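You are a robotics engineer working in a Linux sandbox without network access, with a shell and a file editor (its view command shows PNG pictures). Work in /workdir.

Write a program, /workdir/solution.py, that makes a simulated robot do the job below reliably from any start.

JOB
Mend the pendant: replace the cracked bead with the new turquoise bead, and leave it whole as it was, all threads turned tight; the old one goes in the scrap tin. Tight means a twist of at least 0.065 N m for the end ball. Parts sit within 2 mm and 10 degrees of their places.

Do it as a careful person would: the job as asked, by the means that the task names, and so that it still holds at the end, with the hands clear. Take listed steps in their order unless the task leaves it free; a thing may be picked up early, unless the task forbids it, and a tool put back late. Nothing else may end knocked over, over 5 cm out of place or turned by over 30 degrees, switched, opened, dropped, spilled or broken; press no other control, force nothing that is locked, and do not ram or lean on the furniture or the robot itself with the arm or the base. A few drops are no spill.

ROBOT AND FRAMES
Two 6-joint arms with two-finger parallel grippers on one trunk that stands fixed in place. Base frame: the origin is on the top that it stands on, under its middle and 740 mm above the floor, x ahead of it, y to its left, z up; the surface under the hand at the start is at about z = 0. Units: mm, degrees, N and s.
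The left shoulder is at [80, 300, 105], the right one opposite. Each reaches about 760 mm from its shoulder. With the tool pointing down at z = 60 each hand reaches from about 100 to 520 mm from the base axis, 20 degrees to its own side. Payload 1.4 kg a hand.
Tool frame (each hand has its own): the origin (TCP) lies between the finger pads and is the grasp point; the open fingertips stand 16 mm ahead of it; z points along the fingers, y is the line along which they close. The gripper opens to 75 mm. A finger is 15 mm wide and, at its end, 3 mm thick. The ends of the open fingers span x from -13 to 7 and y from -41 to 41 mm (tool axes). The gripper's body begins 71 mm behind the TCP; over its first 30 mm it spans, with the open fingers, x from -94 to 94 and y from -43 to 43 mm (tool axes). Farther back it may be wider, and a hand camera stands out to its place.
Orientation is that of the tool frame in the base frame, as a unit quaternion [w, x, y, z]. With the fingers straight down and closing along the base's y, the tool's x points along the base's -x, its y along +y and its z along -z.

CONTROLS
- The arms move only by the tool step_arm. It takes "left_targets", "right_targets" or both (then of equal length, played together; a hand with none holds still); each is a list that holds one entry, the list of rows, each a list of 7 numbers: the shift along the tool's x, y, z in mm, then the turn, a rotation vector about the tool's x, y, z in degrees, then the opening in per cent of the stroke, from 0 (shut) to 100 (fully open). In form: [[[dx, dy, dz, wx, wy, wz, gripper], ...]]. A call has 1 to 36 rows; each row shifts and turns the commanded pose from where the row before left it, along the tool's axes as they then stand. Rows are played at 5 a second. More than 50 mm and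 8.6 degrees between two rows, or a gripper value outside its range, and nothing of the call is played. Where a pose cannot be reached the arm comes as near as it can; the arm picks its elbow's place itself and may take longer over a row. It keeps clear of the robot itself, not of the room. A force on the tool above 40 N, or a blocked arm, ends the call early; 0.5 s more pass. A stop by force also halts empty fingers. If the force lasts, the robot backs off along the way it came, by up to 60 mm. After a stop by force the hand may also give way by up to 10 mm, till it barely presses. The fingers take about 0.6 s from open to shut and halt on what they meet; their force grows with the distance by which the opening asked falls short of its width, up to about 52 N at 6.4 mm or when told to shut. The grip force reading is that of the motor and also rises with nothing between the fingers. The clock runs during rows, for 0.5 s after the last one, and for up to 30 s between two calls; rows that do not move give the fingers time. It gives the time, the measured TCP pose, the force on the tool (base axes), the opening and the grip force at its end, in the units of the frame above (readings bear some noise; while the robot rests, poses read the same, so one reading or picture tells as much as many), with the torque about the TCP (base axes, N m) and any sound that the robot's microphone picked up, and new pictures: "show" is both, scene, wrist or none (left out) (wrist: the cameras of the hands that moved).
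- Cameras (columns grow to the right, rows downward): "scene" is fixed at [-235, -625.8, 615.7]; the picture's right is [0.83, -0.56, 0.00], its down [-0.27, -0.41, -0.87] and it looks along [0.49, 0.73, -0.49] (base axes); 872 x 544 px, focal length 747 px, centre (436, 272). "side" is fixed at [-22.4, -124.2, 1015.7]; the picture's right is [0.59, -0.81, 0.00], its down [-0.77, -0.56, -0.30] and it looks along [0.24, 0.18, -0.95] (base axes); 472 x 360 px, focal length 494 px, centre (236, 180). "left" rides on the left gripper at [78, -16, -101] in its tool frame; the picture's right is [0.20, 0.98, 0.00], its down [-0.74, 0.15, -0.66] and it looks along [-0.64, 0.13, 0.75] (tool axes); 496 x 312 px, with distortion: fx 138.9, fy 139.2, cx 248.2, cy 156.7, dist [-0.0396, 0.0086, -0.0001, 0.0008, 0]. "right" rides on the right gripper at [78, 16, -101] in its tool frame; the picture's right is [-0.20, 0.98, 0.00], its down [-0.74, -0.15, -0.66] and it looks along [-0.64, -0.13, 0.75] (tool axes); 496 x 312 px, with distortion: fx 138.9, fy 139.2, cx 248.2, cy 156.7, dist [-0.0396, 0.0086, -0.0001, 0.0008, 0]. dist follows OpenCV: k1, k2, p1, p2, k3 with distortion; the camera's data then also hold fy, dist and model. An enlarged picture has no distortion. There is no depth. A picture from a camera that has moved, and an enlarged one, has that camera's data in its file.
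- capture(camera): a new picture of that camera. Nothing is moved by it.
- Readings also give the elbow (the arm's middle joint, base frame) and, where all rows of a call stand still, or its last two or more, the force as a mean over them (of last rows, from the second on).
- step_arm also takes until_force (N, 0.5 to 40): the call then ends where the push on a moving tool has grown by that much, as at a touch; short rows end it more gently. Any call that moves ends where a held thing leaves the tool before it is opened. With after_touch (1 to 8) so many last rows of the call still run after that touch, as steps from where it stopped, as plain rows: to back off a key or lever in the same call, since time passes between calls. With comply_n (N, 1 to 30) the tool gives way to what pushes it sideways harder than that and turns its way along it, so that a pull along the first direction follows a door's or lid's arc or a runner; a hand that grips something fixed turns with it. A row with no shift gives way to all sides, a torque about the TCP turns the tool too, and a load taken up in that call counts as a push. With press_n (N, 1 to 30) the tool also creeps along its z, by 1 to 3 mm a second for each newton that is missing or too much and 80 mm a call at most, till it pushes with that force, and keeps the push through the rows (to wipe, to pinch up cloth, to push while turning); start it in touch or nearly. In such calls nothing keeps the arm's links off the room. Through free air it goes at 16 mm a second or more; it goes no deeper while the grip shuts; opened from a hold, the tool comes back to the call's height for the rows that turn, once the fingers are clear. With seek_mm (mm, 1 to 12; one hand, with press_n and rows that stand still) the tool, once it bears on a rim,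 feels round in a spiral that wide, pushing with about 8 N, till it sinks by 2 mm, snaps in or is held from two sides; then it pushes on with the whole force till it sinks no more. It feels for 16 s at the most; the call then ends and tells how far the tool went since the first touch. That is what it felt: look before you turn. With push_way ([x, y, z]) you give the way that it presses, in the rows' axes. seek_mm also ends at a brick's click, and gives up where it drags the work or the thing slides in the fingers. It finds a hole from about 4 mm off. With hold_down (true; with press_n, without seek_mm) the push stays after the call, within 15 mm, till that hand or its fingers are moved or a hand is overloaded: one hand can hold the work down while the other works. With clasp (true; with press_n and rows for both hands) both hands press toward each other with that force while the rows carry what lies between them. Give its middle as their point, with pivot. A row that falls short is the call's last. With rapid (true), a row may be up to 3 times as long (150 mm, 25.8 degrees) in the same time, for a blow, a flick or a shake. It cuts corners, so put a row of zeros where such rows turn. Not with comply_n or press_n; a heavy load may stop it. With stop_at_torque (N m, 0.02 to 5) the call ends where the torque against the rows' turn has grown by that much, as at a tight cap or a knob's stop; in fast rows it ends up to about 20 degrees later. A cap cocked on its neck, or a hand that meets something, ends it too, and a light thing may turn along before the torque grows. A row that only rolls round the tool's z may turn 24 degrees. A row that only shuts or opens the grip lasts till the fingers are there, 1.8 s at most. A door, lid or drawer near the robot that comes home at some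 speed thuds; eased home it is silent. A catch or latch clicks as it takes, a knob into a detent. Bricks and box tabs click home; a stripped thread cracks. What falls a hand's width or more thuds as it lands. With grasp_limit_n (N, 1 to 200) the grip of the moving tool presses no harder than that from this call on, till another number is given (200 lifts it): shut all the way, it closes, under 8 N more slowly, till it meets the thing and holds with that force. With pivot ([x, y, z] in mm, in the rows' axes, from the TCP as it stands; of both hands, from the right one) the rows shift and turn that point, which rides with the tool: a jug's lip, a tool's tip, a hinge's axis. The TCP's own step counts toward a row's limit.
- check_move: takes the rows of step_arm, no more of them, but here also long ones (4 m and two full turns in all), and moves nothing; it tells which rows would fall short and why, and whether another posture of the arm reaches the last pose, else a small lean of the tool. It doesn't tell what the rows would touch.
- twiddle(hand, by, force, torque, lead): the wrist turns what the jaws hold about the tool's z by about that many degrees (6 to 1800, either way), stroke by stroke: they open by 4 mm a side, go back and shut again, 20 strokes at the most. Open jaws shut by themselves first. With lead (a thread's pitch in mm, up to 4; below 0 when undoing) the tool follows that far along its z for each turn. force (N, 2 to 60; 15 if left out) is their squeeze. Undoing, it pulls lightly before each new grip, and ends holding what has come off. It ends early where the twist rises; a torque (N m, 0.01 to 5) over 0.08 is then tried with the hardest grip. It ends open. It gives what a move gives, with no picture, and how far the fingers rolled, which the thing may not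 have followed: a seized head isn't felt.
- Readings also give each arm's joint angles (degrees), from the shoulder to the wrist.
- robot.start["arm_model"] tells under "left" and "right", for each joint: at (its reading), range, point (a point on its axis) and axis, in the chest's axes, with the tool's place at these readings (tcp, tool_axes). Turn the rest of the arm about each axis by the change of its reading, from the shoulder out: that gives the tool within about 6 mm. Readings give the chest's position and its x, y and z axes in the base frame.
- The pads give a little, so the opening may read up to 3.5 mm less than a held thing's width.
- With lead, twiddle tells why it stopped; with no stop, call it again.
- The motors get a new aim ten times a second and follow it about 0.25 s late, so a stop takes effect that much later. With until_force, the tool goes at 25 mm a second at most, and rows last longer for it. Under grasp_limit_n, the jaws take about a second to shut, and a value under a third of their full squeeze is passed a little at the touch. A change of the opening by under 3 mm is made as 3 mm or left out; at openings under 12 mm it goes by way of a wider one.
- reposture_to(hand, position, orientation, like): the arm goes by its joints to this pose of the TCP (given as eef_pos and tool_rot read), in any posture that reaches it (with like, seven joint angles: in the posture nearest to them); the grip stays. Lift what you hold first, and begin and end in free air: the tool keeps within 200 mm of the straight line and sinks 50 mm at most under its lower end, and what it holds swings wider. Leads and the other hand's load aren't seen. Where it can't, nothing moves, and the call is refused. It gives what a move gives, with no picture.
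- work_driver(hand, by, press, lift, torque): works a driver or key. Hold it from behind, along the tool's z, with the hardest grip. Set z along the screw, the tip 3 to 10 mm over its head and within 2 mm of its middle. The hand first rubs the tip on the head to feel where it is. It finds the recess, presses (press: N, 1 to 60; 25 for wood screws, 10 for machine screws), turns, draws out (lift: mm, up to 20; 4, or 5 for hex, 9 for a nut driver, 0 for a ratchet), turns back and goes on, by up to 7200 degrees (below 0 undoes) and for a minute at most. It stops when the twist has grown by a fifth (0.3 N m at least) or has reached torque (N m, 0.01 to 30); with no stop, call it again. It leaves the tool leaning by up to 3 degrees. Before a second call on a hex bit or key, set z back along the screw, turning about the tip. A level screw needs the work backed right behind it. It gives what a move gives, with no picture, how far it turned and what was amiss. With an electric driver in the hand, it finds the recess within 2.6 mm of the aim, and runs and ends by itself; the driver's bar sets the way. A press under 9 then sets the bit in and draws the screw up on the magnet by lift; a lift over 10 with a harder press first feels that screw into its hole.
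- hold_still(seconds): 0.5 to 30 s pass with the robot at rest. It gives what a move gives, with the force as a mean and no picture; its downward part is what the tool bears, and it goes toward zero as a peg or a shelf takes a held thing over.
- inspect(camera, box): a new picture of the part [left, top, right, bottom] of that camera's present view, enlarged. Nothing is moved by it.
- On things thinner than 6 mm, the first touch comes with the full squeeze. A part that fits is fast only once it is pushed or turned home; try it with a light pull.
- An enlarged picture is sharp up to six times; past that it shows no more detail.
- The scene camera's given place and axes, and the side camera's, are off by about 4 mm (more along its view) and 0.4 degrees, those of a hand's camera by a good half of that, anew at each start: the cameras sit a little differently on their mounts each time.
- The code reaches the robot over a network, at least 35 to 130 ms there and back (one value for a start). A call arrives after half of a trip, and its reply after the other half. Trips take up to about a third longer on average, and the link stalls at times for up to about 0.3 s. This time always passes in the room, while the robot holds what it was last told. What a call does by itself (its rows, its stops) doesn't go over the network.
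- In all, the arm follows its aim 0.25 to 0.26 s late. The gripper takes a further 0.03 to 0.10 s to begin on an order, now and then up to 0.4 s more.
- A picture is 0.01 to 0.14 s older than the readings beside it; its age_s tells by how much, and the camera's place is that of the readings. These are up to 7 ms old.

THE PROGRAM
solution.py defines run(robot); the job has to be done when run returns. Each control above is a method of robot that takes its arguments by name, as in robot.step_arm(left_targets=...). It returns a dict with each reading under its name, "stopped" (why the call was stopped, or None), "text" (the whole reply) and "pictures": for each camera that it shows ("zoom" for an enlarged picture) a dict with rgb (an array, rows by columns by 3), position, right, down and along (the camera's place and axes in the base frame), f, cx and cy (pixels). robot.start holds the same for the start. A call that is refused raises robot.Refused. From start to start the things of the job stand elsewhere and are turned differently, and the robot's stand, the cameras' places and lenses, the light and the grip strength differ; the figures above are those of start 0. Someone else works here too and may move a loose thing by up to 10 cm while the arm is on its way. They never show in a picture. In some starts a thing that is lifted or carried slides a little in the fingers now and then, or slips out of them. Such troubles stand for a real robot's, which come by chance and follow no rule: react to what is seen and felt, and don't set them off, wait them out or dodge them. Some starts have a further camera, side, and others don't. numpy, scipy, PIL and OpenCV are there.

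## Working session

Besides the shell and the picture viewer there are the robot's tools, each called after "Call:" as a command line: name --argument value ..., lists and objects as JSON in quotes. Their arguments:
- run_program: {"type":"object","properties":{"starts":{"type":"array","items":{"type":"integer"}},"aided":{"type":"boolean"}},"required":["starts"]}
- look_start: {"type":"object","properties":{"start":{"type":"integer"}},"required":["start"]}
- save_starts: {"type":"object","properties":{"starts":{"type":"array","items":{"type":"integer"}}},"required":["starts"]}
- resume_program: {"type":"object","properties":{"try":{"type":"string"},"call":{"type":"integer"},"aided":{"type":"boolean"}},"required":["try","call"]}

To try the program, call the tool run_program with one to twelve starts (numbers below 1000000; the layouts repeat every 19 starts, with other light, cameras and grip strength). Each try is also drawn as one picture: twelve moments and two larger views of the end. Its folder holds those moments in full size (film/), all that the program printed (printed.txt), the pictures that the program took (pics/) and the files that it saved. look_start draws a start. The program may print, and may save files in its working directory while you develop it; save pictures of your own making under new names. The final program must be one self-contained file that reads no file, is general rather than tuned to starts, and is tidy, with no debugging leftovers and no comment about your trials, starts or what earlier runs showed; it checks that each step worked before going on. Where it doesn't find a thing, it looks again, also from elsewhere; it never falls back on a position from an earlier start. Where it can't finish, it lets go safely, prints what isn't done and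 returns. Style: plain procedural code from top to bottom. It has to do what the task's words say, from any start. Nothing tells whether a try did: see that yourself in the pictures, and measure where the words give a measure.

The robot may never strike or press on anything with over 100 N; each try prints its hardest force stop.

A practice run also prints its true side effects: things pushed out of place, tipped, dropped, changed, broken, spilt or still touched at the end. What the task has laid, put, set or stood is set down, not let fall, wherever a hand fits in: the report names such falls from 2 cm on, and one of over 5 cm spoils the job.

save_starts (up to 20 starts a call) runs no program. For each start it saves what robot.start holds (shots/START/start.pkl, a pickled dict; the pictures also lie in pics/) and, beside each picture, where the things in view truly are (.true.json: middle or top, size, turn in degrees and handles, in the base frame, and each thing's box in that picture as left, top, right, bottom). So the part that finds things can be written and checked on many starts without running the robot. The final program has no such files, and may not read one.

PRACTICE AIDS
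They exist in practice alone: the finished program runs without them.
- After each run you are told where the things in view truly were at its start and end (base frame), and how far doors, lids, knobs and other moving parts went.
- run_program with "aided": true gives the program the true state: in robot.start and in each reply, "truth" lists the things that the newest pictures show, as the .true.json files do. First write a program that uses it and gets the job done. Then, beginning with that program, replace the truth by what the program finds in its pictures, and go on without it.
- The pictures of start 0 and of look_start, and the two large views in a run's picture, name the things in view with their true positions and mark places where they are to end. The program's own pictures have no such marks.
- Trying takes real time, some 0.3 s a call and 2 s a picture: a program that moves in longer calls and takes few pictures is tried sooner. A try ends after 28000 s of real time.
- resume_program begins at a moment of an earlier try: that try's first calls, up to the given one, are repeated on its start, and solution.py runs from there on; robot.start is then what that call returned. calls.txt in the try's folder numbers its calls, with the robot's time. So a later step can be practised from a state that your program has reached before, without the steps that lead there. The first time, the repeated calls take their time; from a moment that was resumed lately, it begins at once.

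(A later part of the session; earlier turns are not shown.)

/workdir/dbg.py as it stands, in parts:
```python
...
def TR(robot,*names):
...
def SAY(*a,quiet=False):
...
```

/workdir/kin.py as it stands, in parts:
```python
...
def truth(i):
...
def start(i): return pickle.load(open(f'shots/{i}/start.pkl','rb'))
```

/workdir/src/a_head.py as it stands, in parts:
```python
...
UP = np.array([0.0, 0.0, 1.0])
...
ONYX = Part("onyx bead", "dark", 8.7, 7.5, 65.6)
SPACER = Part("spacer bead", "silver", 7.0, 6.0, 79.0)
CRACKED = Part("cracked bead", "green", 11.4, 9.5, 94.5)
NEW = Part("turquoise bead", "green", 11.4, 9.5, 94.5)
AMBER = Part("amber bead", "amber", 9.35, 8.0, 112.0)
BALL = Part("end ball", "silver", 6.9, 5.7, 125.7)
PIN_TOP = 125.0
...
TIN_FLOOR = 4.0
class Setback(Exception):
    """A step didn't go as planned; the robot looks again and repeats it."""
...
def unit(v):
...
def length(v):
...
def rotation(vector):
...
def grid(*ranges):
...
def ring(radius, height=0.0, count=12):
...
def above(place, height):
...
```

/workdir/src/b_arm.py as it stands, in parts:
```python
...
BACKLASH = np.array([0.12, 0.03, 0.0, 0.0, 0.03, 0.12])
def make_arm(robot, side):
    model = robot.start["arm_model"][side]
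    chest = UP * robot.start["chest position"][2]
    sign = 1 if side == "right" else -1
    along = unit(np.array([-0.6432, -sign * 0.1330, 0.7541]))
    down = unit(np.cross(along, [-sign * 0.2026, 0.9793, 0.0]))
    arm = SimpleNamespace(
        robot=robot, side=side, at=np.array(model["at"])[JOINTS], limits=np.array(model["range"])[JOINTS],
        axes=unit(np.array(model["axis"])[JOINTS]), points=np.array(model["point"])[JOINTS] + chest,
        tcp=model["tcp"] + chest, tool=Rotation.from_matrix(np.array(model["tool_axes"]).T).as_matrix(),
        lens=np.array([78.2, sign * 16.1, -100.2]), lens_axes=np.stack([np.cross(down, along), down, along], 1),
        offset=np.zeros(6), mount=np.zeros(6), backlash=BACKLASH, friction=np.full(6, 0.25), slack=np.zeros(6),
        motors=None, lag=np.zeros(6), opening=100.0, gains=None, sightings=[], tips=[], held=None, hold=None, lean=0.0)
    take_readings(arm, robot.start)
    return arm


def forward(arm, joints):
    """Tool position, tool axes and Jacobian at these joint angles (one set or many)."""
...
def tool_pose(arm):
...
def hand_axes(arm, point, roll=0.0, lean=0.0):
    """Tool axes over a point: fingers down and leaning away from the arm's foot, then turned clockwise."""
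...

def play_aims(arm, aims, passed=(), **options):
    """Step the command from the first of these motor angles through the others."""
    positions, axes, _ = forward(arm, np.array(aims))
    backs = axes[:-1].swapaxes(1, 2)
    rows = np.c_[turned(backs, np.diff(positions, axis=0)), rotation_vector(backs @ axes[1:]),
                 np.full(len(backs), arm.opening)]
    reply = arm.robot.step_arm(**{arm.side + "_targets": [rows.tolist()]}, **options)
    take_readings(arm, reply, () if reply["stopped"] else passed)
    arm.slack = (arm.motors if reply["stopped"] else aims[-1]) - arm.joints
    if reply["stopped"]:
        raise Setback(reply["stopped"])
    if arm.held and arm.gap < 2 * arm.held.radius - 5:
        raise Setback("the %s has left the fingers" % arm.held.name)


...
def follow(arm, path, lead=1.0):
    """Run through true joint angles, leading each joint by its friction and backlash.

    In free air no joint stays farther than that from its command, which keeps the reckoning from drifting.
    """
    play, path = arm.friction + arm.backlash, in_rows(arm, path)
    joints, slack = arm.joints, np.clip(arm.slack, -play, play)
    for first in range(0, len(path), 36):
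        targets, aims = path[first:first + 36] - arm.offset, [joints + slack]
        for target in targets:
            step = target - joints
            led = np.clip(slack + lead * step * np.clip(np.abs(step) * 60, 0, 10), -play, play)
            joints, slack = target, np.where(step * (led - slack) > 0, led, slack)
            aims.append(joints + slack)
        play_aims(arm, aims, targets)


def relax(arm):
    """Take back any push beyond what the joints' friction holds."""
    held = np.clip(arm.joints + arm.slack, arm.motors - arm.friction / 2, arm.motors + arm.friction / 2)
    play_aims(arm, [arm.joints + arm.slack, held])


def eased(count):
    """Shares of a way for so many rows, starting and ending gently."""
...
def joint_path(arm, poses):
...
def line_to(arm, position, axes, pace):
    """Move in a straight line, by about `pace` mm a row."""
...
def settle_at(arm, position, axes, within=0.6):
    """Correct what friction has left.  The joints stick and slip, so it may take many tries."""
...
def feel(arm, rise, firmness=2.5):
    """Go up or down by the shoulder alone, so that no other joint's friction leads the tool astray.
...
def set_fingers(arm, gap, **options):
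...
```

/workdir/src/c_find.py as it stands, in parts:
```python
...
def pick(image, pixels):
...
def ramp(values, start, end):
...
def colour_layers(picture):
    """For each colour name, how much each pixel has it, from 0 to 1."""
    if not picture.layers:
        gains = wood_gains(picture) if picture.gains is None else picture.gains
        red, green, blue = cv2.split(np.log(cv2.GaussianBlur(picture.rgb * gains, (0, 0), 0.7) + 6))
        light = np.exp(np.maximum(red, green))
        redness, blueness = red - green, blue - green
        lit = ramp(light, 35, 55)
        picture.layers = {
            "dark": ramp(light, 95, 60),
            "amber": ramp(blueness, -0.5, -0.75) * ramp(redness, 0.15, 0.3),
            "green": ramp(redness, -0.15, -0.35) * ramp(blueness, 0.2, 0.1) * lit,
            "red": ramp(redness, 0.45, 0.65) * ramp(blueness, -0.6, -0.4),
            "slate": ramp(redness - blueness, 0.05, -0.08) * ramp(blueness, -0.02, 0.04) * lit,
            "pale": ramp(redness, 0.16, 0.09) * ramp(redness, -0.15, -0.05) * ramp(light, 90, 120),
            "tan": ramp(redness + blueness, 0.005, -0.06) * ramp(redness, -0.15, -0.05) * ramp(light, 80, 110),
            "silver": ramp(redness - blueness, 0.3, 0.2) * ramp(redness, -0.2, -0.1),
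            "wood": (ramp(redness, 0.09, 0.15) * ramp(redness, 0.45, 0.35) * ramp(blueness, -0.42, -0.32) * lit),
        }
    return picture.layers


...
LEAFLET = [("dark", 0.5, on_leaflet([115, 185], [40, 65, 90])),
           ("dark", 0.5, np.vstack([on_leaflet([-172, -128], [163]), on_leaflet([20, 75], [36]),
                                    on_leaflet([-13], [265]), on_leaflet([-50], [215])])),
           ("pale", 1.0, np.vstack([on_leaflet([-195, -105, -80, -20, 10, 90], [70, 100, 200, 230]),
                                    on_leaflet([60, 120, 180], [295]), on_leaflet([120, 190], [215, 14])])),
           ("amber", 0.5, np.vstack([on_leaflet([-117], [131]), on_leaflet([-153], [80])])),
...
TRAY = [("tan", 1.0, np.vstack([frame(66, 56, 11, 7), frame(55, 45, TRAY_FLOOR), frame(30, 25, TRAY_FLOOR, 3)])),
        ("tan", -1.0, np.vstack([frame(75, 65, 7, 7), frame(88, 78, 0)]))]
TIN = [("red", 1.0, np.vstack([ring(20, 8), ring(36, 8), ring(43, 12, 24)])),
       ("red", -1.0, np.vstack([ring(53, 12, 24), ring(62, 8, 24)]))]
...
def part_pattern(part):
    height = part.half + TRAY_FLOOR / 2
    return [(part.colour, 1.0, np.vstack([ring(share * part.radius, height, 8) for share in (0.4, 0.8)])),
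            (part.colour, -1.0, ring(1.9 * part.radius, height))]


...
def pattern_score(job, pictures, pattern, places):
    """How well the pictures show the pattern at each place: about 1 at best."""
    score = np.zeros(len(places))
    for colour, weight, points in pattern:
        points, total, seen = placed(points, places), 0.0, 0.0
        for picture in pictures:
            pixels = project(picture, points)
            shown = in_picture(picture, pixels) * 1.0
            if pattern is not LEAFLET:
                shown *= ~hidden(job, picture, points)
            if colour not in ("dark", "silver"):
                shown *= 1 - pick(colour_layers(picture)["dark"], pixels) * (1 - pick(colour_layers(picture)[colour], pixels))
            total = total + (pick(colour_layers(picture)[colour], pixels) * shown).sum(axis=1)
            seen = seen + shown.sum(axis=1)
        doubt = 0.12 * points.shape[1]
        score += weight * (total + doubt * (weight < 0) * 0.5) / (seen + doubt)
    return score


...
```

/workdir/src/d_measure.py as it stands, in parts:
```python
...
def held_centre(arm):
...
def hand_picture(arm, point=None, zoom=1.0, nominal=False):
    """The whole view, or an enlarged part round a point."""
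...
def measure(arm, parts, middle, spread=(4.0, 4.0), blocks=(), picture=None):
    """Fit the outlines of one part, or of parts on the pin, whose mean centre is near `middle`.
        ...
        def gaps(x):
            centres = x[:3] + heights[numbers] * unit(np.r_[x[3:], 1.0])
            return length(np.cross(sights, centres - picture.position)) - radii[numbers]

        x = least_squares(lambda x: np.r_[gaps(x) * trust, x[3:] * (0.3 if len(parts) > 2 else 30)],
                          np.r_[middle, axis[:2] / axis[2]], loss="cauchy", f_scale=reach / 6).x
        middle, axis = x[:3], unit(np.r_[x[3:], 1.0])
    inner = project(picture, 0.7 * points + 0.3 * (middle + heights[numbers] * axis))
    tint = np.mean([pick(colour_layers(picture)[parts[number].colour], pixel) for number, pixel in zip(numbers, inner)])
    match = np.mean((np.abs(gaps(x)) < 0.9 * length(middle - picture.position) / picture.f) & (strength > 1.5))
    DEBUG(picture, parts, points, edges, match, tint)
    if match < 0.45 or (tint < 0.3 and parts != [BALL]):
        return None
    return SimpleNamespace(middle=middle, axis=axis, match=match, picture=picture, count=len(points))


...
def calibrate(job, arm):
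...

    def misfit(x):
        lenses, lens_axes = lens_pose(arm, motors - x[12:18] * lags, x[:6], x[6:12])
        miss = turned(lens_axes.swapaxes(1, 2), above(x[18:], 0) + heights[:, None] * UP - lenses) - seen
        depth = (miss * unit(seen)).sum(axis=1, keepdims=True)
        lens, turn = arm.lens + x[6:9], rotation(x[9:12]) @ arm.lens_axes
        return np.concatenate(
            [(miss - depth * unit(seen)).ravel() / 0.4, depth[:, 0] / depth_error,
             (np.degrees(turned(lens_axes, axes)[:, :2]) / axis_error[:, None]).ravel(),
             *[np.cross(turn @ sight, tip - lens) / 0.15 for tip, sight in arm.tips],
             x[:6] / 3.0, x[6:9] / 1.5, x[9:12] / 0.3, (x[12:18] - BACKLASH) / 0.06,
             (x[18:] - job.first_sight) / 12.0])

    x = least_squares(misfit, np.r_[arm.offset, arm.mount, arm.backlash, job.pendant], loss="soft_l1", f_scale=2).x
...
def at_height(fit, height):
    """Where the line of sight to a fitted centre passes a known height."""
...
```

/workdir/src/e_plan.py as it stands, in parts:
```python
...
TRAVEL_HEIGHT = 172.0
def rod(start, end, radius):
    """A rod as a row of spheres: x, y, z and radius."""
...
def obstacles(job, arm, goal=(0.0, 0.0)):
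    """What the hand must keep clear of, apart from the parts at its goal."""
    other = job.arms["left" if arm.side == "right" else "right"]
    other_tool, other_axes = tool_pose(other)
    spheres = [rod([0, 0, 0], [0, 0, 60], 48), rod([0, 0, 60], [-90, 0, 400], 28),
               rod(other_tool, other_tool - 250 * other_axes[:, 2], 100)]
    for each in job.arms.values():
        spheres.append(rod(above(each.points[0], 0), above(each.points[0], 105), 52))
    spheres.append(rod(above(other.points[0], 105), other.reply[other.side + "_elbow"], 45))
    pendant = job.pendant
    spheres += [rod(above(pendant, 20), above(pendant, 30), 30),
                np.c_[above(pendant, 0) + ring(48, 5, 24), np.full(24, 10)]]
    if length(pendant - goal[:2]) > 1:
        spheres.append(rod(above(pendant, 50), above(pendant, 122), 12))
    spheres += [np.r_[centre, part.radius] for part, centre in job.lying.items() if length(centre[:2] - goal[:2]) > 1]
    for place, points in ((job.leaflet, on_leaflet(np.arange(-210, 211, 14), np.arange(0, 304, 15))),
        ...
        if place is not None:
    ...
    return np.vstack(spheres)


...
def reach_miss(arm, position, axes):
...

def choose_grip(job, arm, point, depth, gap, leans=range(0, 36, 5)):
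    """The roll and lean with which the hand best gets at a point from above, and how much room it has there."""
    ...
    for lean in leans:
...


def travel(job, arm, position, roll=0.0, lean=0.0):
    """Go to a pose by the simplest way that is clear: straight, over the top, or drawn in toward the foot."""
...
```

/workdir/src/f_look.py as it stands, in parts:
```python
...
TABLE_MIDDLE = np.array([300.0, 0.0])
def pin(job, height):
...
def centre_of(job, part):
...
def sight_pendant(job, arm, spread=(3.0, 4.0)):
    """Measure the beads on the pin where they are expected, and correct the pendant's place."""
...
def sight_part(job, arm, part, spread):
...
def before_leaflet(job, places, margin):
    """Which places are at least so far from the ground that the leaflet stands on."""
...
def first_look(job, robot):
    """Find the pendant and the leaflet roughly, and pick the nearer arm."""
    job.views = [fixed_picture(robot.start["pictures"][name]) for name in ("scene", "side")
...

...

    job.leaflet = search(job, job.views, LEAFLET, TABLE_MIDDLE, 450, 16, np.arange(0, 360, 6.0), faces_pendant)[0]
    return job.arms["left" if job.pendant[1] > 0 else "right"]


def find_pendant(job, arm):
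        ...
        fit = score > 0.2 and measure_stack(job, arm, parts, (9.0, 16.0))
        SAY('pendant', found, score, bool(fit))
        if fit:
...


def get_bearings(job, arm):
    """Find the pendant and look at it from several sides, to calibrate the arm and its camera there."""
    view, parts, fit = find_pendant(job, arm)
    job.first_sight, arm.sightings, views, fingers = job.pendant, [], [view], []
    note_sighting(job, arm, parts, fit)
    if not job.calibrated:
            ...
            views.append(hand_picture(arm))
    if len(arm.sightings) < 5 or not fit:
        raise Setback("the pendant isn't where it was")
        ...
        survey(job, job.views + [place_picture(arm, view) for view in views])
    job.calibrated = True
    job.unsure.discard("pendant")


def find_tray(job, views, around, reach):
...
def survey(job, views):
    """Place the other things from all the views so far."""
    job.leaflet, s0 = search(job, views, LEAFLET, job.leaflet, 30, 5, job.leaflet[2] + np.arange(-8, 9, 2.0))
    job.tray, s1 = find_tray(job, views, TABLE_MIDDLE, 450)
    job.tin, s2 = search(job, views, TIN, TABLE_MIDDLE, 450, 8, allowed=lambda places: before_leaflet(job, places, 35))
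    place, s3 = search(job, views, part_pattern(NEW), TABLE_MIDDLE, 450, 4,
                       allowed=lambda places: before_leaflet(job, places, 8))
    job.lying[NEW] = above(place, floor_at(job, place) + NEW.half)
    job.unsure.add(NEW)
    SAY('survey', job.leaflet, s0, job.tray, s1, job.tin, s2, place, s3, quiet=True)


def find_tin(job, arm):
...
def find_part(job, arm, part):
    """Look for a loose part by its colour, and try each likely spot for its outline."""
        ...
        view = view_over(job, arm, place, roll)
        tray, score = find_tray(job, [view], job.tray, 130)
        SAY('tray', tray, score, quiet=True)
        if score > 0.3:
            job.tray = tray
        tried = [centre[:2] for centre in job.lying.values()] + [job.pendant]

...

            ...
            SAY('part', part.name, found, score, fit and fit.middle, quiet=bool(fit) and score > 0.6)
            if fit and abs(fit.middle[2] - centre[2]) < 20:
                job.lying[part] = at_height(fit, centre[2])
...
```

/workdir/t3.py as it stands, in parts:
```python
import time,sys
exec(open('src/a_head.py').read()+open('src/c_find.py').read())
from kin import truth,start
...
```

```bash
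cd /workdir && cp -r src src_024 && python - <<'E'
import re
def sub(f,a,b,n=1):
    s=open('src/'+f).read(); assert s.count(a)>=1,(f,a); open('src/'+f,'w').write(s.replace(a,b) if n==0 else s.replace(a,b,n))

# ---- arm
sub('b_arm.py','''motors=None, lag=np.zeros(6), opening=100.0, gains=None, sightings=[], tips=[], held=None, hold=None, lean=0.0)''',
'''motors=None, lag=np.zeros(6), opening=100.0, gains=None, tips=[], held=None, hold=None, lean=0.0)''')
sub('b_arm.py','''    reply = arm.robot.step_arm(**{arm.side + "_targets": [rows.tolist()]}, **options)
''','''    try:
        reply = arm.robot.step_arm(**{arm.side + "_targets": [rows.tolist()]}, **options)
    except arm.robot.Refused as refusal:
        raise Setback(str(refusal))
''')
sub('b_arm.py','''    if arm.held and arm.gap < 2 * arm.held.radius - 5:
        raise Setback("the %s has left the fingers" % arm.held.name)
''','''    if arm.held and not grips(arm, arm.held):
        raise Setback("the %s has left the fingers" % arm.held.name)
''')
sub('b_arm.py','''def play_aims(arm''','''def grips(arm, part):
    return -5.0 < arm.gap - 2 * part.radius < 1.5


def play_aims(arm''')
sub('b_arm.py','''        play_aims(arm, aims, targets)

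''','''        play_aims(arm, aims, targets)
    if length(tool_pose(arm)[0] - forward(arm, path[-1])[0]) > 25:
        raise Setback("the hand can't get there")

''')
sub('b_arm.py','''    relax(arm)
    return length(tool_pose(arm)[0] - position)
''','''    relax(arm)
    SAY('settled', tries, tool_pose(arm)[0] - position, quiet=length(tool_pose(arm)[0] - position) < 2)
    if length(tool_pose(arm)[0] - position) > 4:
        raise Setback("the hand can't get there")
''')

# ---- colours
sub('c_find.py','''            "tan": ramp(redness + blueness, 0.005, -0.06) * ramp(redness, -0.15, -0.05) * ramp(light, 80, 110),
''','''            "tan": ramp(redness, -0.15, -0.05) * np.maximum(
                ramp(redness + blueness, 0.005, -0.06) * ramp(light, 80, 110),
                ramp(redness, 0.16, 0.12) * ramp(blueness, -0.02, -0.06) * ramp(light, 145, 170)),
''')
sub('c_find.py','''    return [(part.colour, 1.0, np.vstack([ring(share * part.radius, height, 8) for share in (0.4, 0.8)])),
            (part.colour, -1.0, ring(1.9 * part.radius, height))]
''','''    pattern = [(part.colour, 1.0, np.vstack([ring(share * part.radius, height, 8) for share in (0.4, 0.8)])),
               (part.colour, -1.0, ring(1.9 * part.radius, height))]
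    return pattern + [("red", -1.0, ring(1.9 * part.radius, height))] * (part is NEW)
''')
sub('c_find.py','''            if colour not in ("dark", "silver"):
                shown *= 1 - pick(colour_layers(picture)["dark"], pixels) * (1 - pick(colour_layers(picture)[colour], pixels))
            total = total + (pick(colour_layers(picture)[colour], pixels) * shown).sum(axis=1)
''','''            tint = pick(colour_layers(picture)[colour], pixels)
            if colour not in ("dark", "silver"):
                shown *= 1 - pick(colour_layers(picture)["dark"], pixels) * (1 - tint)
            total = total + (tint * shown).sum(axis=1)
''')

# ---- measuring
sub('d_measure.py','''    tint = np.mean([pick(colour_layers(picture)[parts[number].colour], pixel) for number, pixel in zip(numbers, inner)])
''','''    layers = colour_layers(picture)
    tint = np.mean([pick(layers[parts[number].colour], pixel) for number, pixel in zip(numbers, inner)])
    shade = pick(layers["dark"], inner).mean()
''')
sub('d_measure.py','''    if match < 0.45 or (tint < 0.3 and parts != [BALL]):
        return None
    return SimpleNamespace(middle=middle, axis=axis, match=match, picture=picture, count=len(points))
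''','''    if match < 0.45 or (tint + 0.5 * shade < 0.3 and parts != [BALL]):
        return None
    return SimpleNamespace(middle=middle, axis=axis, match=match, tint=tint, picture=picture)
''')
sub('d_measure.py','''             x[:6] / 3.0, x[6:9] / 1.5, x[9:12] / 0.3, (x[12:18] - BACKLASH) / 0.06,
             (x[18:] - job.first_sight) / 12.0])
''','''             (x - job.prior) / doubt])
''')
sub('d_measure.py','''
    def misfit(x):
        lenses''','''    doubt = np.r_[np.repeat([3.0, 3.0, 1.5, 0.3, 0.06, 0.06], 3) * (0.1 if job.calibrated else 1.0), 12.0, 12.0]

    def misfit(x):
        lenses''')
sub('d_measure.py','arm.sightings','job.sightings',0)

# ---- planning
sub('e_plan.py','''    spheres.append(rod(above(other.points[0], 105), other.reply[other.side + "_elbow"], 45))
''','''    elbow = other.reply[other.side + "_elbow"]
    spheres += [rod(above(other.points[0], 105), elbow, 45), rod(elbow, other_tool - 220 * other_axes[:, 2], 45)]
''')
sub('e_plan.py','def choose_grip(job, arm, point, depth, gap, leans=range(0, 36, 5)):','def choose_grip(job, arm, point, depth, gap, leans):')
s=open('src/e_plan.py').read().rstrip()+'''


def park(job, arm):
    """Draw the hand in and swing it to its own side, away from the work."""
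    swing = rotation(UP * (50 if arm.side == "left" else -50))
    travel(job, arm, above(arm.points[0], TRAVEL_HEIGHT) + swing @ [190.0, 0.0, 0.0])


'''
open('src/e_plan.py','w').write(s)

# ---- looking
sub('f_look.py','''    job.first_sight, arm.sightings, views, fingers = job.pendant, [], [view], []
''','''    job.prior, job.sightings = np.r_[arm.offset, arm.mount, arm.backlash, job.pendant], []
    views, fingers = [view], []
''')
sub('f_look.py','len(arm.sightings)','len(job.sightings)')
sub('f_look.py','''    job.calibrated = True
''','''    job.calibrated, job.lean = True, stroke_lean(job, arm)
''')
sub('f_look.py','''    job.leaflet, s0 = search(job, views, LEAFLET, job.leaflet, 30, 5, job.leaflet[2] + np.arange(-8, 9, 2.0))
    job.tray, s1 = find_tray(job, views, TABLE_MIDDLE, 450)
    job.tin, s2 = search(job, views, TIN, TABLE_MIDDLE, 450, 8, allowed=lambda places: before_leaflet(job, places, 35))
    place, s3 = search(job, views, part_pattern(NEW), TABLE_MIDDLE, 450, 4,
                       allowed=lambda places: before_leaflet(job, places, 8))
''','''    job.leaflet = search(job, views, LEAFLET, job.leaflet, 30, 5, job.leaflet[2] + np.arange(-8, 9, 2.0))[0]
    job.tray = find_tray(job, views, TABLE_MIDDLE, 450)[0]
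    job.tin = search(job, views, TIN, TABLE_MIDDLE, 450, 8, allowed=lambda places: before_leaflet(job, places, 35))[0]
    place = search(job, views, part_pattern(NEW), TABLE_MIDDLE, 450, 4,
                   allowed=lambda places: before_leaflet(job, places, 8))[0]
''')
sub('f_look.py',"SAY('survey', job.leaflet, s0, job.tray, s1, job.tin, s2, place, s3, quiet=True)","SAY('survey', job.leaflet, job.tray, job.tin, place, quiet=True)")
sub('f_look.py',"SAY('pendant', found, score, bool(fit))","SAY('pendant', found, score, bool(fit), quiet=bool(fit))")
sub('f_look.py','''        tray, score = find_tray(job, [view], job.tray, 130)
''','''        tray, score = find_tray(job, [view], place, 200)
''')
sub('f_look.py','''        if score > 0.3:
            job.tray = tray''','''        if score > 0.5:
            job.tray = tray''')
sub('f_look.py','if fit and abs(fit.middle[2] - centre[2]) < 20:','if fit and fit.tint > 0.3 and abs(fit.middle[2] - centre[2]) < 30:')
E
cat > src/g_act.py <<'E'
# ---------------------------------------------------------------- taking and placing parts

BEAD_SQUEEZE = 25.0
FINGERTIPS = np.array([[7.0, 0.0, 13.5], [-7.0, 0.0, 13.5]])


def grip_depth(part):
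    """How far ahead of the tool's origin a part's centre is held."""
    return 11.2 if part is BALL else 10.0


def open_gap(part):
    return 2 * part.radius + 14


def open_round(arm, part):
    arm.held = None
    set_fingers(arm, open_gap(part))


def close_on(arm, part, squeeze):
    set_fingers(arm, 0, grasp_limit_n=squeeze)
    if not grips(arm, part):
        open_round(arm, part)
        raise Setback("the fingers missed the " + part.name)


def lift(arm, rise, pace):
    position, axes = tool_pose(arm)
    line_to(arm, position + UP * rise, axes, pace)


def note_hold(arm, part, centre, lean):
    """Measure where a part sits in the fingers, while its height is still known."""
    fit = measure(arm, [part], centre, (2.5, 0.0))
    position, axes = tool_pose(arm)
    arm.held, arm.hold, arm.lean = part, ((at_height(fit, centre[2]) if fit else centre) - position) @ axes, lean
    SAY('hold', part.name, arm.hold, 'expected', (centre - position) @ axes, 'size', fit and (fit.middle - position) @ axes, arm.gap, quiet=bool(fit))


def check_hold(arm):
    """See whether the held part has slid down between the fingers, and allow for it."""
    fit = measure(arm, [arm.held], held_centre(arm), (5.0, 0.0))
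    if fit:
        centre, sight = held_centre(arm), unit(fit.middle - fit.picture.position)
        slide = np.linalg.lstsq(np.c_[UP, sight], centre - fit.picture.position, rcond=None)[0][0]
        SAY('check', arm.held.name, 'slide', slide, 'size', (fit.middle - centre) @ tool_pose(arm)[1], quiet=abs(slide) < 1.5)
        if slide > 1.5:
            arm.hold = arm.hold - slide * UP @ tool_pose(arm)[1]
    SAY('check fit', arm.held.name, bool(fit), quiet=bool(fit))


def touch_floor(job, arm, part):
    """With the open fingers round a loose part, feel for what it lies on."""
    feel(arm, -25, 5.0)
    relax(arm)
    position, axes = tool_pose(arm)
    SAY('floor', (position + FINGERTIPS @ axes.T)[:, 2].min(), job.lying[part][2] - part.half, quiet=True)
    job.lying[part][2] = (position + FINGERTIPS @ axes.T)[:, 2].min() + part.half
    lift(arm, 6, 3.0)
    sight_part(job, arm, part, (5.0, 4.0))


def take(job, arm, part):
    """Grip a part from above and lift it clear."""
    open_round(arm, part)
    centre = centre_of(job, part)
    roll, lean, _ = choose_grip(job, arm, centre, grip_depth(part), arm.gap, np.arange(job.lean, 36, 5))
    axes = hand_axes(arm, centre, roll, lean)
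    behind = -grip_depth(part) * axes[:, 2]
    top = max(centre[2] + 25, PIN_TOP + 12) if part in job.stack else centre[2] + 32
    travel(job, arm, above(centre, top) + behind, roll, lean)
    for rise, spread in ((14.0, (9.0, 8.0)), (6.0, (3.0, 4.0))):
        sight_part(job, arm, part, spread)
        line_to(arm, centre_of(job, part) + UP * rise + behind, axes, 4.0)
    if part not in job.stack:
        touch_floor(job, arm, part)
    line_to(arm, centre_of(job, part) + behind, axes, 3.0)
    sight_part(job, arm, part, (2.0, 4.0))
    settle_at(arm, centre_of(job, part) + behind, axes, 0.7)
    SAY('take', part.name, roll, lean, centre_of(job, part), quiet=True)
    close_on(arm, part, BEAD_SQUEEZE)
    note_hold(arm, part, centre_of(job, part), lean)
    if part in job.stack:
        job.stack.remove(part)
        lift(arm, PIN_TOP + 12 + part.half - part.seat, 2.5)
    else:
        del job.lying[part]
        lift(arm, 30, 6.0)


def free_spot(job, arm):
    """A bare place on the table near the pendant, where the hand has room."""
    spheres = obstacles(job, arm)
    places = grid(np.arange(110, 520, 15), np.arange(-300, 301, 15), [0])
    room = length(places[:, None, :2] - spheres[spheres[:, 2] < 60, :2]).min(axis=1)
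    reach = length(places[:, :2] - arm.points[0][:2])
    costs = length(places[:, :2] - job.pendant) - 3 * np.minimum(room, 55) + 0.5 * np.abs(reach - 300)
    allowed = (room > 30) & before_leaflet(job, places, 70) & (length(places[:, :2] - job.tray[:2]) > 80)
    for place in places[allowed][np.argsort(costs[allowed])]:
        if choose_grip(job, arm, above(place, 7), 11.0, 36.0, [arm.lean])[2] > 12:
            return place
    raise Setback("there is no free place on the table")


def hover_over(job, arm, place, floor):
    """Carry the held part to a little above a place; gives the tool's axes."""
    centre = above(place, floor + arm.held.half)
    roll, lean, _ = choose_grip(job, arm, centre, arm.hold[2], open_gap(arm.held), [arm.lean])
    axes = hand_axes(arm, centre, roll, lean)
    travel(job, arm, centre + UP * 35 - axes @ arm.hold, roll, lean)
    return axes


def put_down(job, arm, place, floor, axes):
    part, centre = arm.held, above(place, floor + arm.held.half)
    check_hold(arm)
    line_to(arm, centre + UP * 8 - axes @ arm.hold, axes, 5.0)
    feel(arm, -25, 5.0)
    relax(arm)
    SAY('down', part.name, held_centre(arm) - centre, quiet=True)
    job.lying[part] = held_centre(arm)
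    open_round(arm, part)
    lift(arm, 30, 6.0)
    sight_part(job, arm, part, (6.0, 8.0))


def set_on_pin(job, arm, roll, depth):
    """Lower the held part until the pin is so deep in its hole."""
    part, axes = arm.held, hand_axes(arm, pin(job, 0), roll, arm.lean)
    touch = PIN_TOP + part.half
    travel(job, arm, pin(job, touch + 18) - axes @ arm.hold, roll, arm.lean)
    sight_pendant(job, arm, (6.0, 8.0))
    for aside in ([0, 0, 0], [1, 0, 0], [-1, 0, 0], [0, 1, 0], [0, -1, 0], [2, 0, 0], [-2, 0, 0]):
        check_hold(arm)
        line_to(arm, pin(job, touch + 3) + axes @ (aside - arm.hold), axes, 4.0)
        sight_pendant(job, arm)
        settle_at(arm, pin(job, touch + 3) + axes @ (aside - arm.hold), axes, 0.35)
        feel(arm, touch - 6 - held_centre(arm)[2])
        SAY('pin', part.name, aside, (held_centre(arm) - pin(job, touch)) @ axes, quiet=held_centre(arm)[2] < touch - depth and not any(aside))
        if held_centre(arm)[2] < touch - depth:
            return axes
        relax(arm)
        lift(arm, 5, 3.0)
    raise Setback("the %s doesn't go onto the pin" % part.name)


# ---------------------------------------------------------------- the thread

SWING = 100.0
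TIGHT = 0.115    # N m as read, which includes the wrist's friction


def stroke(arm, centre, rolls, lean, rise=0.0):
    """Turn the hand about the pin, from one roll to another."""
    poses = []
    for share in eased(int(abs(rolls[1] - rolls[0]) / 4.5) + 1):
        axes = hand_axes(arm, centre, rolls[0] + share * (rolls[1] - rolls[0]), lean)
        poses.append((centre + UP * rise * share - grip_depth(BALL) * axes[:, 2], axes))
    follow(arm, joint_path(arm, poses))


def stroke_lean(job, arm):
    """The least lean with which the wrist can swing both ways over the pin."""
    def cost(lean):
        return lean + 3 * max(reach_miss(arm, pin(job, 139), hand_axes(arm, pin(job, 0), roll, lean))
                              for roll in np.linspace(-SWING, SWING, 9))
    return min(np.arange(0.0, 11.0, 2.0), key=cost)


def reach_round_ball(job, arm, roll):
    open_round(arm, BALL)
    axes = hand_axes(arm, pin(job, 0), roll, job.lean)
    travel(job, arm, pin(job, BALL.seat + 16) - grip_depth(BALL) * axes[:, 2], roll, job.lean)
    sight_pendant(job, arm, (6.0, 8.0))


def grip_ball(job, arm, height, roll, squeeze):
    """Take hold of the ball on its thread; the open fingers are round it already."""
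    axes = hand_axes(arm, pin(job, 0), roll, job.lean)
    sight_pendant(job, arm)
    target = pin(job, height) - grip_depth(BALL) * axes[:, 2]
    line_to(arm, target, axes, 3.0)
    settle_at(arm, target, axes, 0.7)
    close_on(arm, BALL, squeeze)


def unscrew_ball(job, arm):
    """Turn the ball back stroke by stroke, until it follows a light pull."""
    reach_round_ball(job, arm, SWING)
    job.ball_loose = True
    for count in range(16):
        height = BALL.seat + min(0.25 * count, 2.0)
        grip_ball(job, arm, height, SWING, 32.0)
        depth = tool_pose(arm)[0][2] - height
        stroke(arm, pin(job, height), (SWING, -SWING), job.lean, 0.6)
        if feel(arm, 5):
            SAY('off', count, quiet=count == 7)
            job.stack.remove(BALL)
            arm.held, arm.hold, arm.lean = BALL, np.array([0.0, 0.0, depth]), job.lean
            lift(arm, 12, 4.0)
            note_hold(arm, BALL, held_centre(arm), job.lean)
            return
        relax(arm)
        stroke(arm, pin(job, height + 0.3), (-SWING, 12 - SWING), job.lean)
        open_round(arm, BALL)
        stroke(arm, pin(job, height + 2.5), (12 - SWING, SWING), job.lean)
    raise Setback("the end ball doesn't come off")


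def start_thread(job, arm):
    """Set the ball on the pin and turn it until it withstands a pull."""
    set_on_pin(job, arm, -SWING, 1.2)
    relax(arm)
    stroke(arm, pin(job, tool_pose(arm)[0][2] - grip_depth(BALL)), (-SWING, SWING), arm.lean, -1.5)
    relax(arm)
    SAY('started', held_centre(arm) - pin(job, BALL.seat), quiet=True)
    if feel(arm, 5):
        lift(arm, 10, 4.0)
        raise Setback("the end ball's thread hasn't caught")
    relax(arm)
    job.stack.append(BALL)
    open_round(arm, BALL)
    lift(arm, 12, 4.0)


def turn_until_tight(job, arm, height):
    """One stroke in small steps, since a single reading of the twist is too noisy to stop on."""
    rolls, twists = np.linspace(-SWING, SWING, 31), []
    for ends in zip(rolls, rolls[1:]):
        stroke(arm, pin(job, height), ends, job.lean)
        twists.append(arm.reply[arm.side + "_torque"][2])
        if sum(twists[-4:]) > 4 * TIGHT:
            SAY('tight', len(twists), np.array(twists[-10:]), arm.reply[arm.side + "_grip_force"])
            return True
    SAY('screw', np.array(twists), quiet=True)
    return False


def tighten_ball(job, arm):
    reach_round_ball(job, arm, -SWING)
    for count in range(12):
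        height = BALL.seat + max(1.8 - 0.27 * count, 0.0)
        grip_ball(job, arm, height, -SWING, 42.0)
        tight = turn_until_tight(job, arm, height - 0.2)
        relax(arm)
        open_round(arm, BALL)
        if tight:
            lift(arm, 20, 4.0)
            return
        stroke(arm, pin(job, height + 2.5), (SWING, -SWING), job.lean)
    raise Setback("the end ball doesn't get tight")


E
cat > src/h_job.py <<'E'
# ---------------------------------------------------------------- the job

def get(job, arm, part):
    """Have a part in the fingers, wherever it is now."""
    if part in job.unsure:
        find_part(job, arm, part)
    if part is BALL and part in job.stack:
        unscrew_ball(job, arm)
    else:
        take(job, arm, part)


def lay_on_table(job, arm):
    place = free_spot(job, arm)
    put_down(job, arm, place, 0.0, hover_over(job, arm, place, 0.0))


def set_aside(job, arm, part):
    if part in job.unsure:
        find_part(job, arm, part)
    if part in job.stack:
        get(job, arm, part)
        lay_on_table(job, arm)


def scrap(job, arm, part):
    get(job, arm, part)
    for _ in range(3):
        find_tin(job, arm)
        axes = hover_over(job, arm, job.tin, TIN_FLOOR)
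        place, score = search(job, [hand_picture(arm)], TIN, job.tin, 40, 3)
        SAY('tin again', place - job.tin, score, quiet=score > 0.5 and length(place - job.tin) < 15)
        if score > 0.3 and length(place - job.tin) < 20:
            job.tin = place
            return put_down(job, arm, job.tin, TIN_FLOOR, axes)
    raise Setback("the scrap tin isn't where it was")


def thread_on(job, arm, part):
    if part in job.unsure:
        find_part(job, arm, part)
    if part not in job.stack:
        get(job, arm, part)
        roll = choose_grip(job, arm, pin(job, part.seat), arm.hold[2], open_gap(part), [arm.lean])[0]
        axes = set_on_pin(job, arm, roll, 4.0)
        line_to(arm, above(held_centre(arm), part.seat + 3) - axes @ arm.hold, axes, 2.5)
        feel(arm, -10)
        relax(arm)
        SAY('seat', part.name, held_centre(arm) - pin(job, part.seat), quiet=abs(held_centre(arm)[2] - part.seat) < 2.5)
        job.stack.append(part)
        open_round(arm, part)
        lift(arm, PIN_TOP + 12 - part.seat, 5.0)
    sight_pendant(job, arm)


def screw_on(job, arm, part):
    if part in job.unsure:
        find_part(job, arm, part)
    if part not in job.stack:
        get(job, arm, part)
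        start_thread(job, arm)
    tighten_ball(job, arm)


def recover(job, arm):
    """After a setback: note what was dropped, and get the hand clear."""
    part, arm.held = arm.held, None
    relax(arm)
    if part:
        set_fingers(arm, 0)
    if part and grips(arm, part):
        arm.held = part
    else:
        set_fingers(arm, open_gap(NEW))
        if part:
            job.lying[part] = above(held_centre(arm), part.half)
            job.unsure.add(part)
    lift(arm, max(TRAVEL_HEIGHT - 10 - tool_pose(arm)[0][2], 1.0), 5.0)


def run(robot):
    job = SimpleNamespace(
        arms={side: make_arm(robot, side) for side in ("left", "right")}, stack=[ONYX, SPACER, CRACKED, AMBER, BALL],
        lying={}, unsure={"pendant"}, leaflet=None, tray=None, tin=None, calibrated=False, ball_loose=False)
    arm, other = first_look(job, robot)
    park(job, other)
    steps = [(set_aside, BALL), (set_aside, AMBER), (scrap, CRACKED), (thread_on, NEW), (thread_on, AMBER),
             (screw_on, BALL)]
    for step, part in steps:
        for attempt in range(4):
            try:
                if attempt:
                    recover(job, arm)
                if "pendant" in job.unsure:
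                    get_bearings(job, arm)
                if arm.held:
                    lay_on_table(job, arm)
                step(job, arm, part)
                break
            except Setback as setback:
                SAY("Setback:", setback, arm.reply['time'], arm.gap, tool_pose(arm)[0], TR(robot, part.name[:3]))
        else:
            print("Not done:", step.__name__, part.name)
            return
    park(job, arm)
E
python - <<'E'
s=open('/workdir/src/f_look.py').read()
s=s.replace('''    return job.arms["left" if job.pendant[1] > 0 else "right"]
''','''    return sorted(job.arms.values(), key=lambda arm: length(arm.points[0][:2] - job.pendant))
''').replace('"""Find the pendant and the leaflet roughly, and pick the nearer arm."""','"""Find the pendant and the leaflet roughly; gives the nearer arm and the other one."""')
open('/workdir/src/f_look.py','w').write(s)
E
cat >> dbg.py <<'E'
_search=search; SN=[0]
def search(job,pictures,pattern,around,reach,step,turns=(0.0,),allowed=None):
    r=_search(job,pictures,pattern,around,reach,step,turns,allowed)
    if LOG:
        name='leaflet' if pattern is LEAFLET else 'tray' if pattern is TRAY else 'tin' if pattern is TIN else pattern[0][0]
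        SAY('search',SN[0],name,len(pictures),r[0],r[1],quiet=True)
        pickle.dump(dict(leaflet=job.leaflet,pics=[{k:v for k,v in vars(p).items() if k!='layers'} for p in pictures] if name!='leaflet' and (len(pictures)<3 or name=='tray') else None,around=around,r=r),open(f's{SN[0]:02d}_{name}.pkl','wb')); SN[0]+=1
    return r
E
sh build.sh dbg.py; cat > t7.py <<'E'
import sys,numpy as np, solution as S
from types import SimpleNamespace as N
from kin import *
for i in range(19):
    s=start(i); t=truth(i); job=N(leaflet=None,stack=[S.ONYX,S.SPACER,S.CRACKED,S.AMBER,S.BALL]); rb=N(start=s)
    job.arms={k:S.make_arm(rb,k) for k in ('left','right')}
    S.first_look(job,rb); tr,sc=S.find_tray(job,job.views[:1],S.TABLE_MIDDLE,450)
    print(i,(tr-np.r_[t['bead tray']['centre'][:2],t['bead tray']['yaw']%180]).round(),round(sc,2))
E
python t7.py | tr '\n' ';'
```

```text
0 [-1. -3. -1.] 0.67;1 [-4. -2. -1.] 0.63;2 [ 0. 10.  0.] 0.64;3 [  6. -16. -86.] 0.5;4 [10. -4. -0.] 0.76;5 [2. 8. 0.] 0.63;6 [-4. -3.  0.] 0.77;7 [-2. -0.  0.] 0.74;8 [7. 2. 2.] 0.63;9 [-10. -56. -10.] 0.4;10 [-6.  2. -3.] 0.54;11 [-10.   2.   2.] 0.6;12 [-4.  8. -2.] 0.55;13 [-1. -1.  2.] 0.59;14 [ 2.  2. -0.] 0.69;15 [-3.  3.  0.] 0.75;16 [ 4. -4. -2.] 0.75;17 [-0. -4.  0.] 0.69;18 [4. 0. 0.] 0.65;
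```

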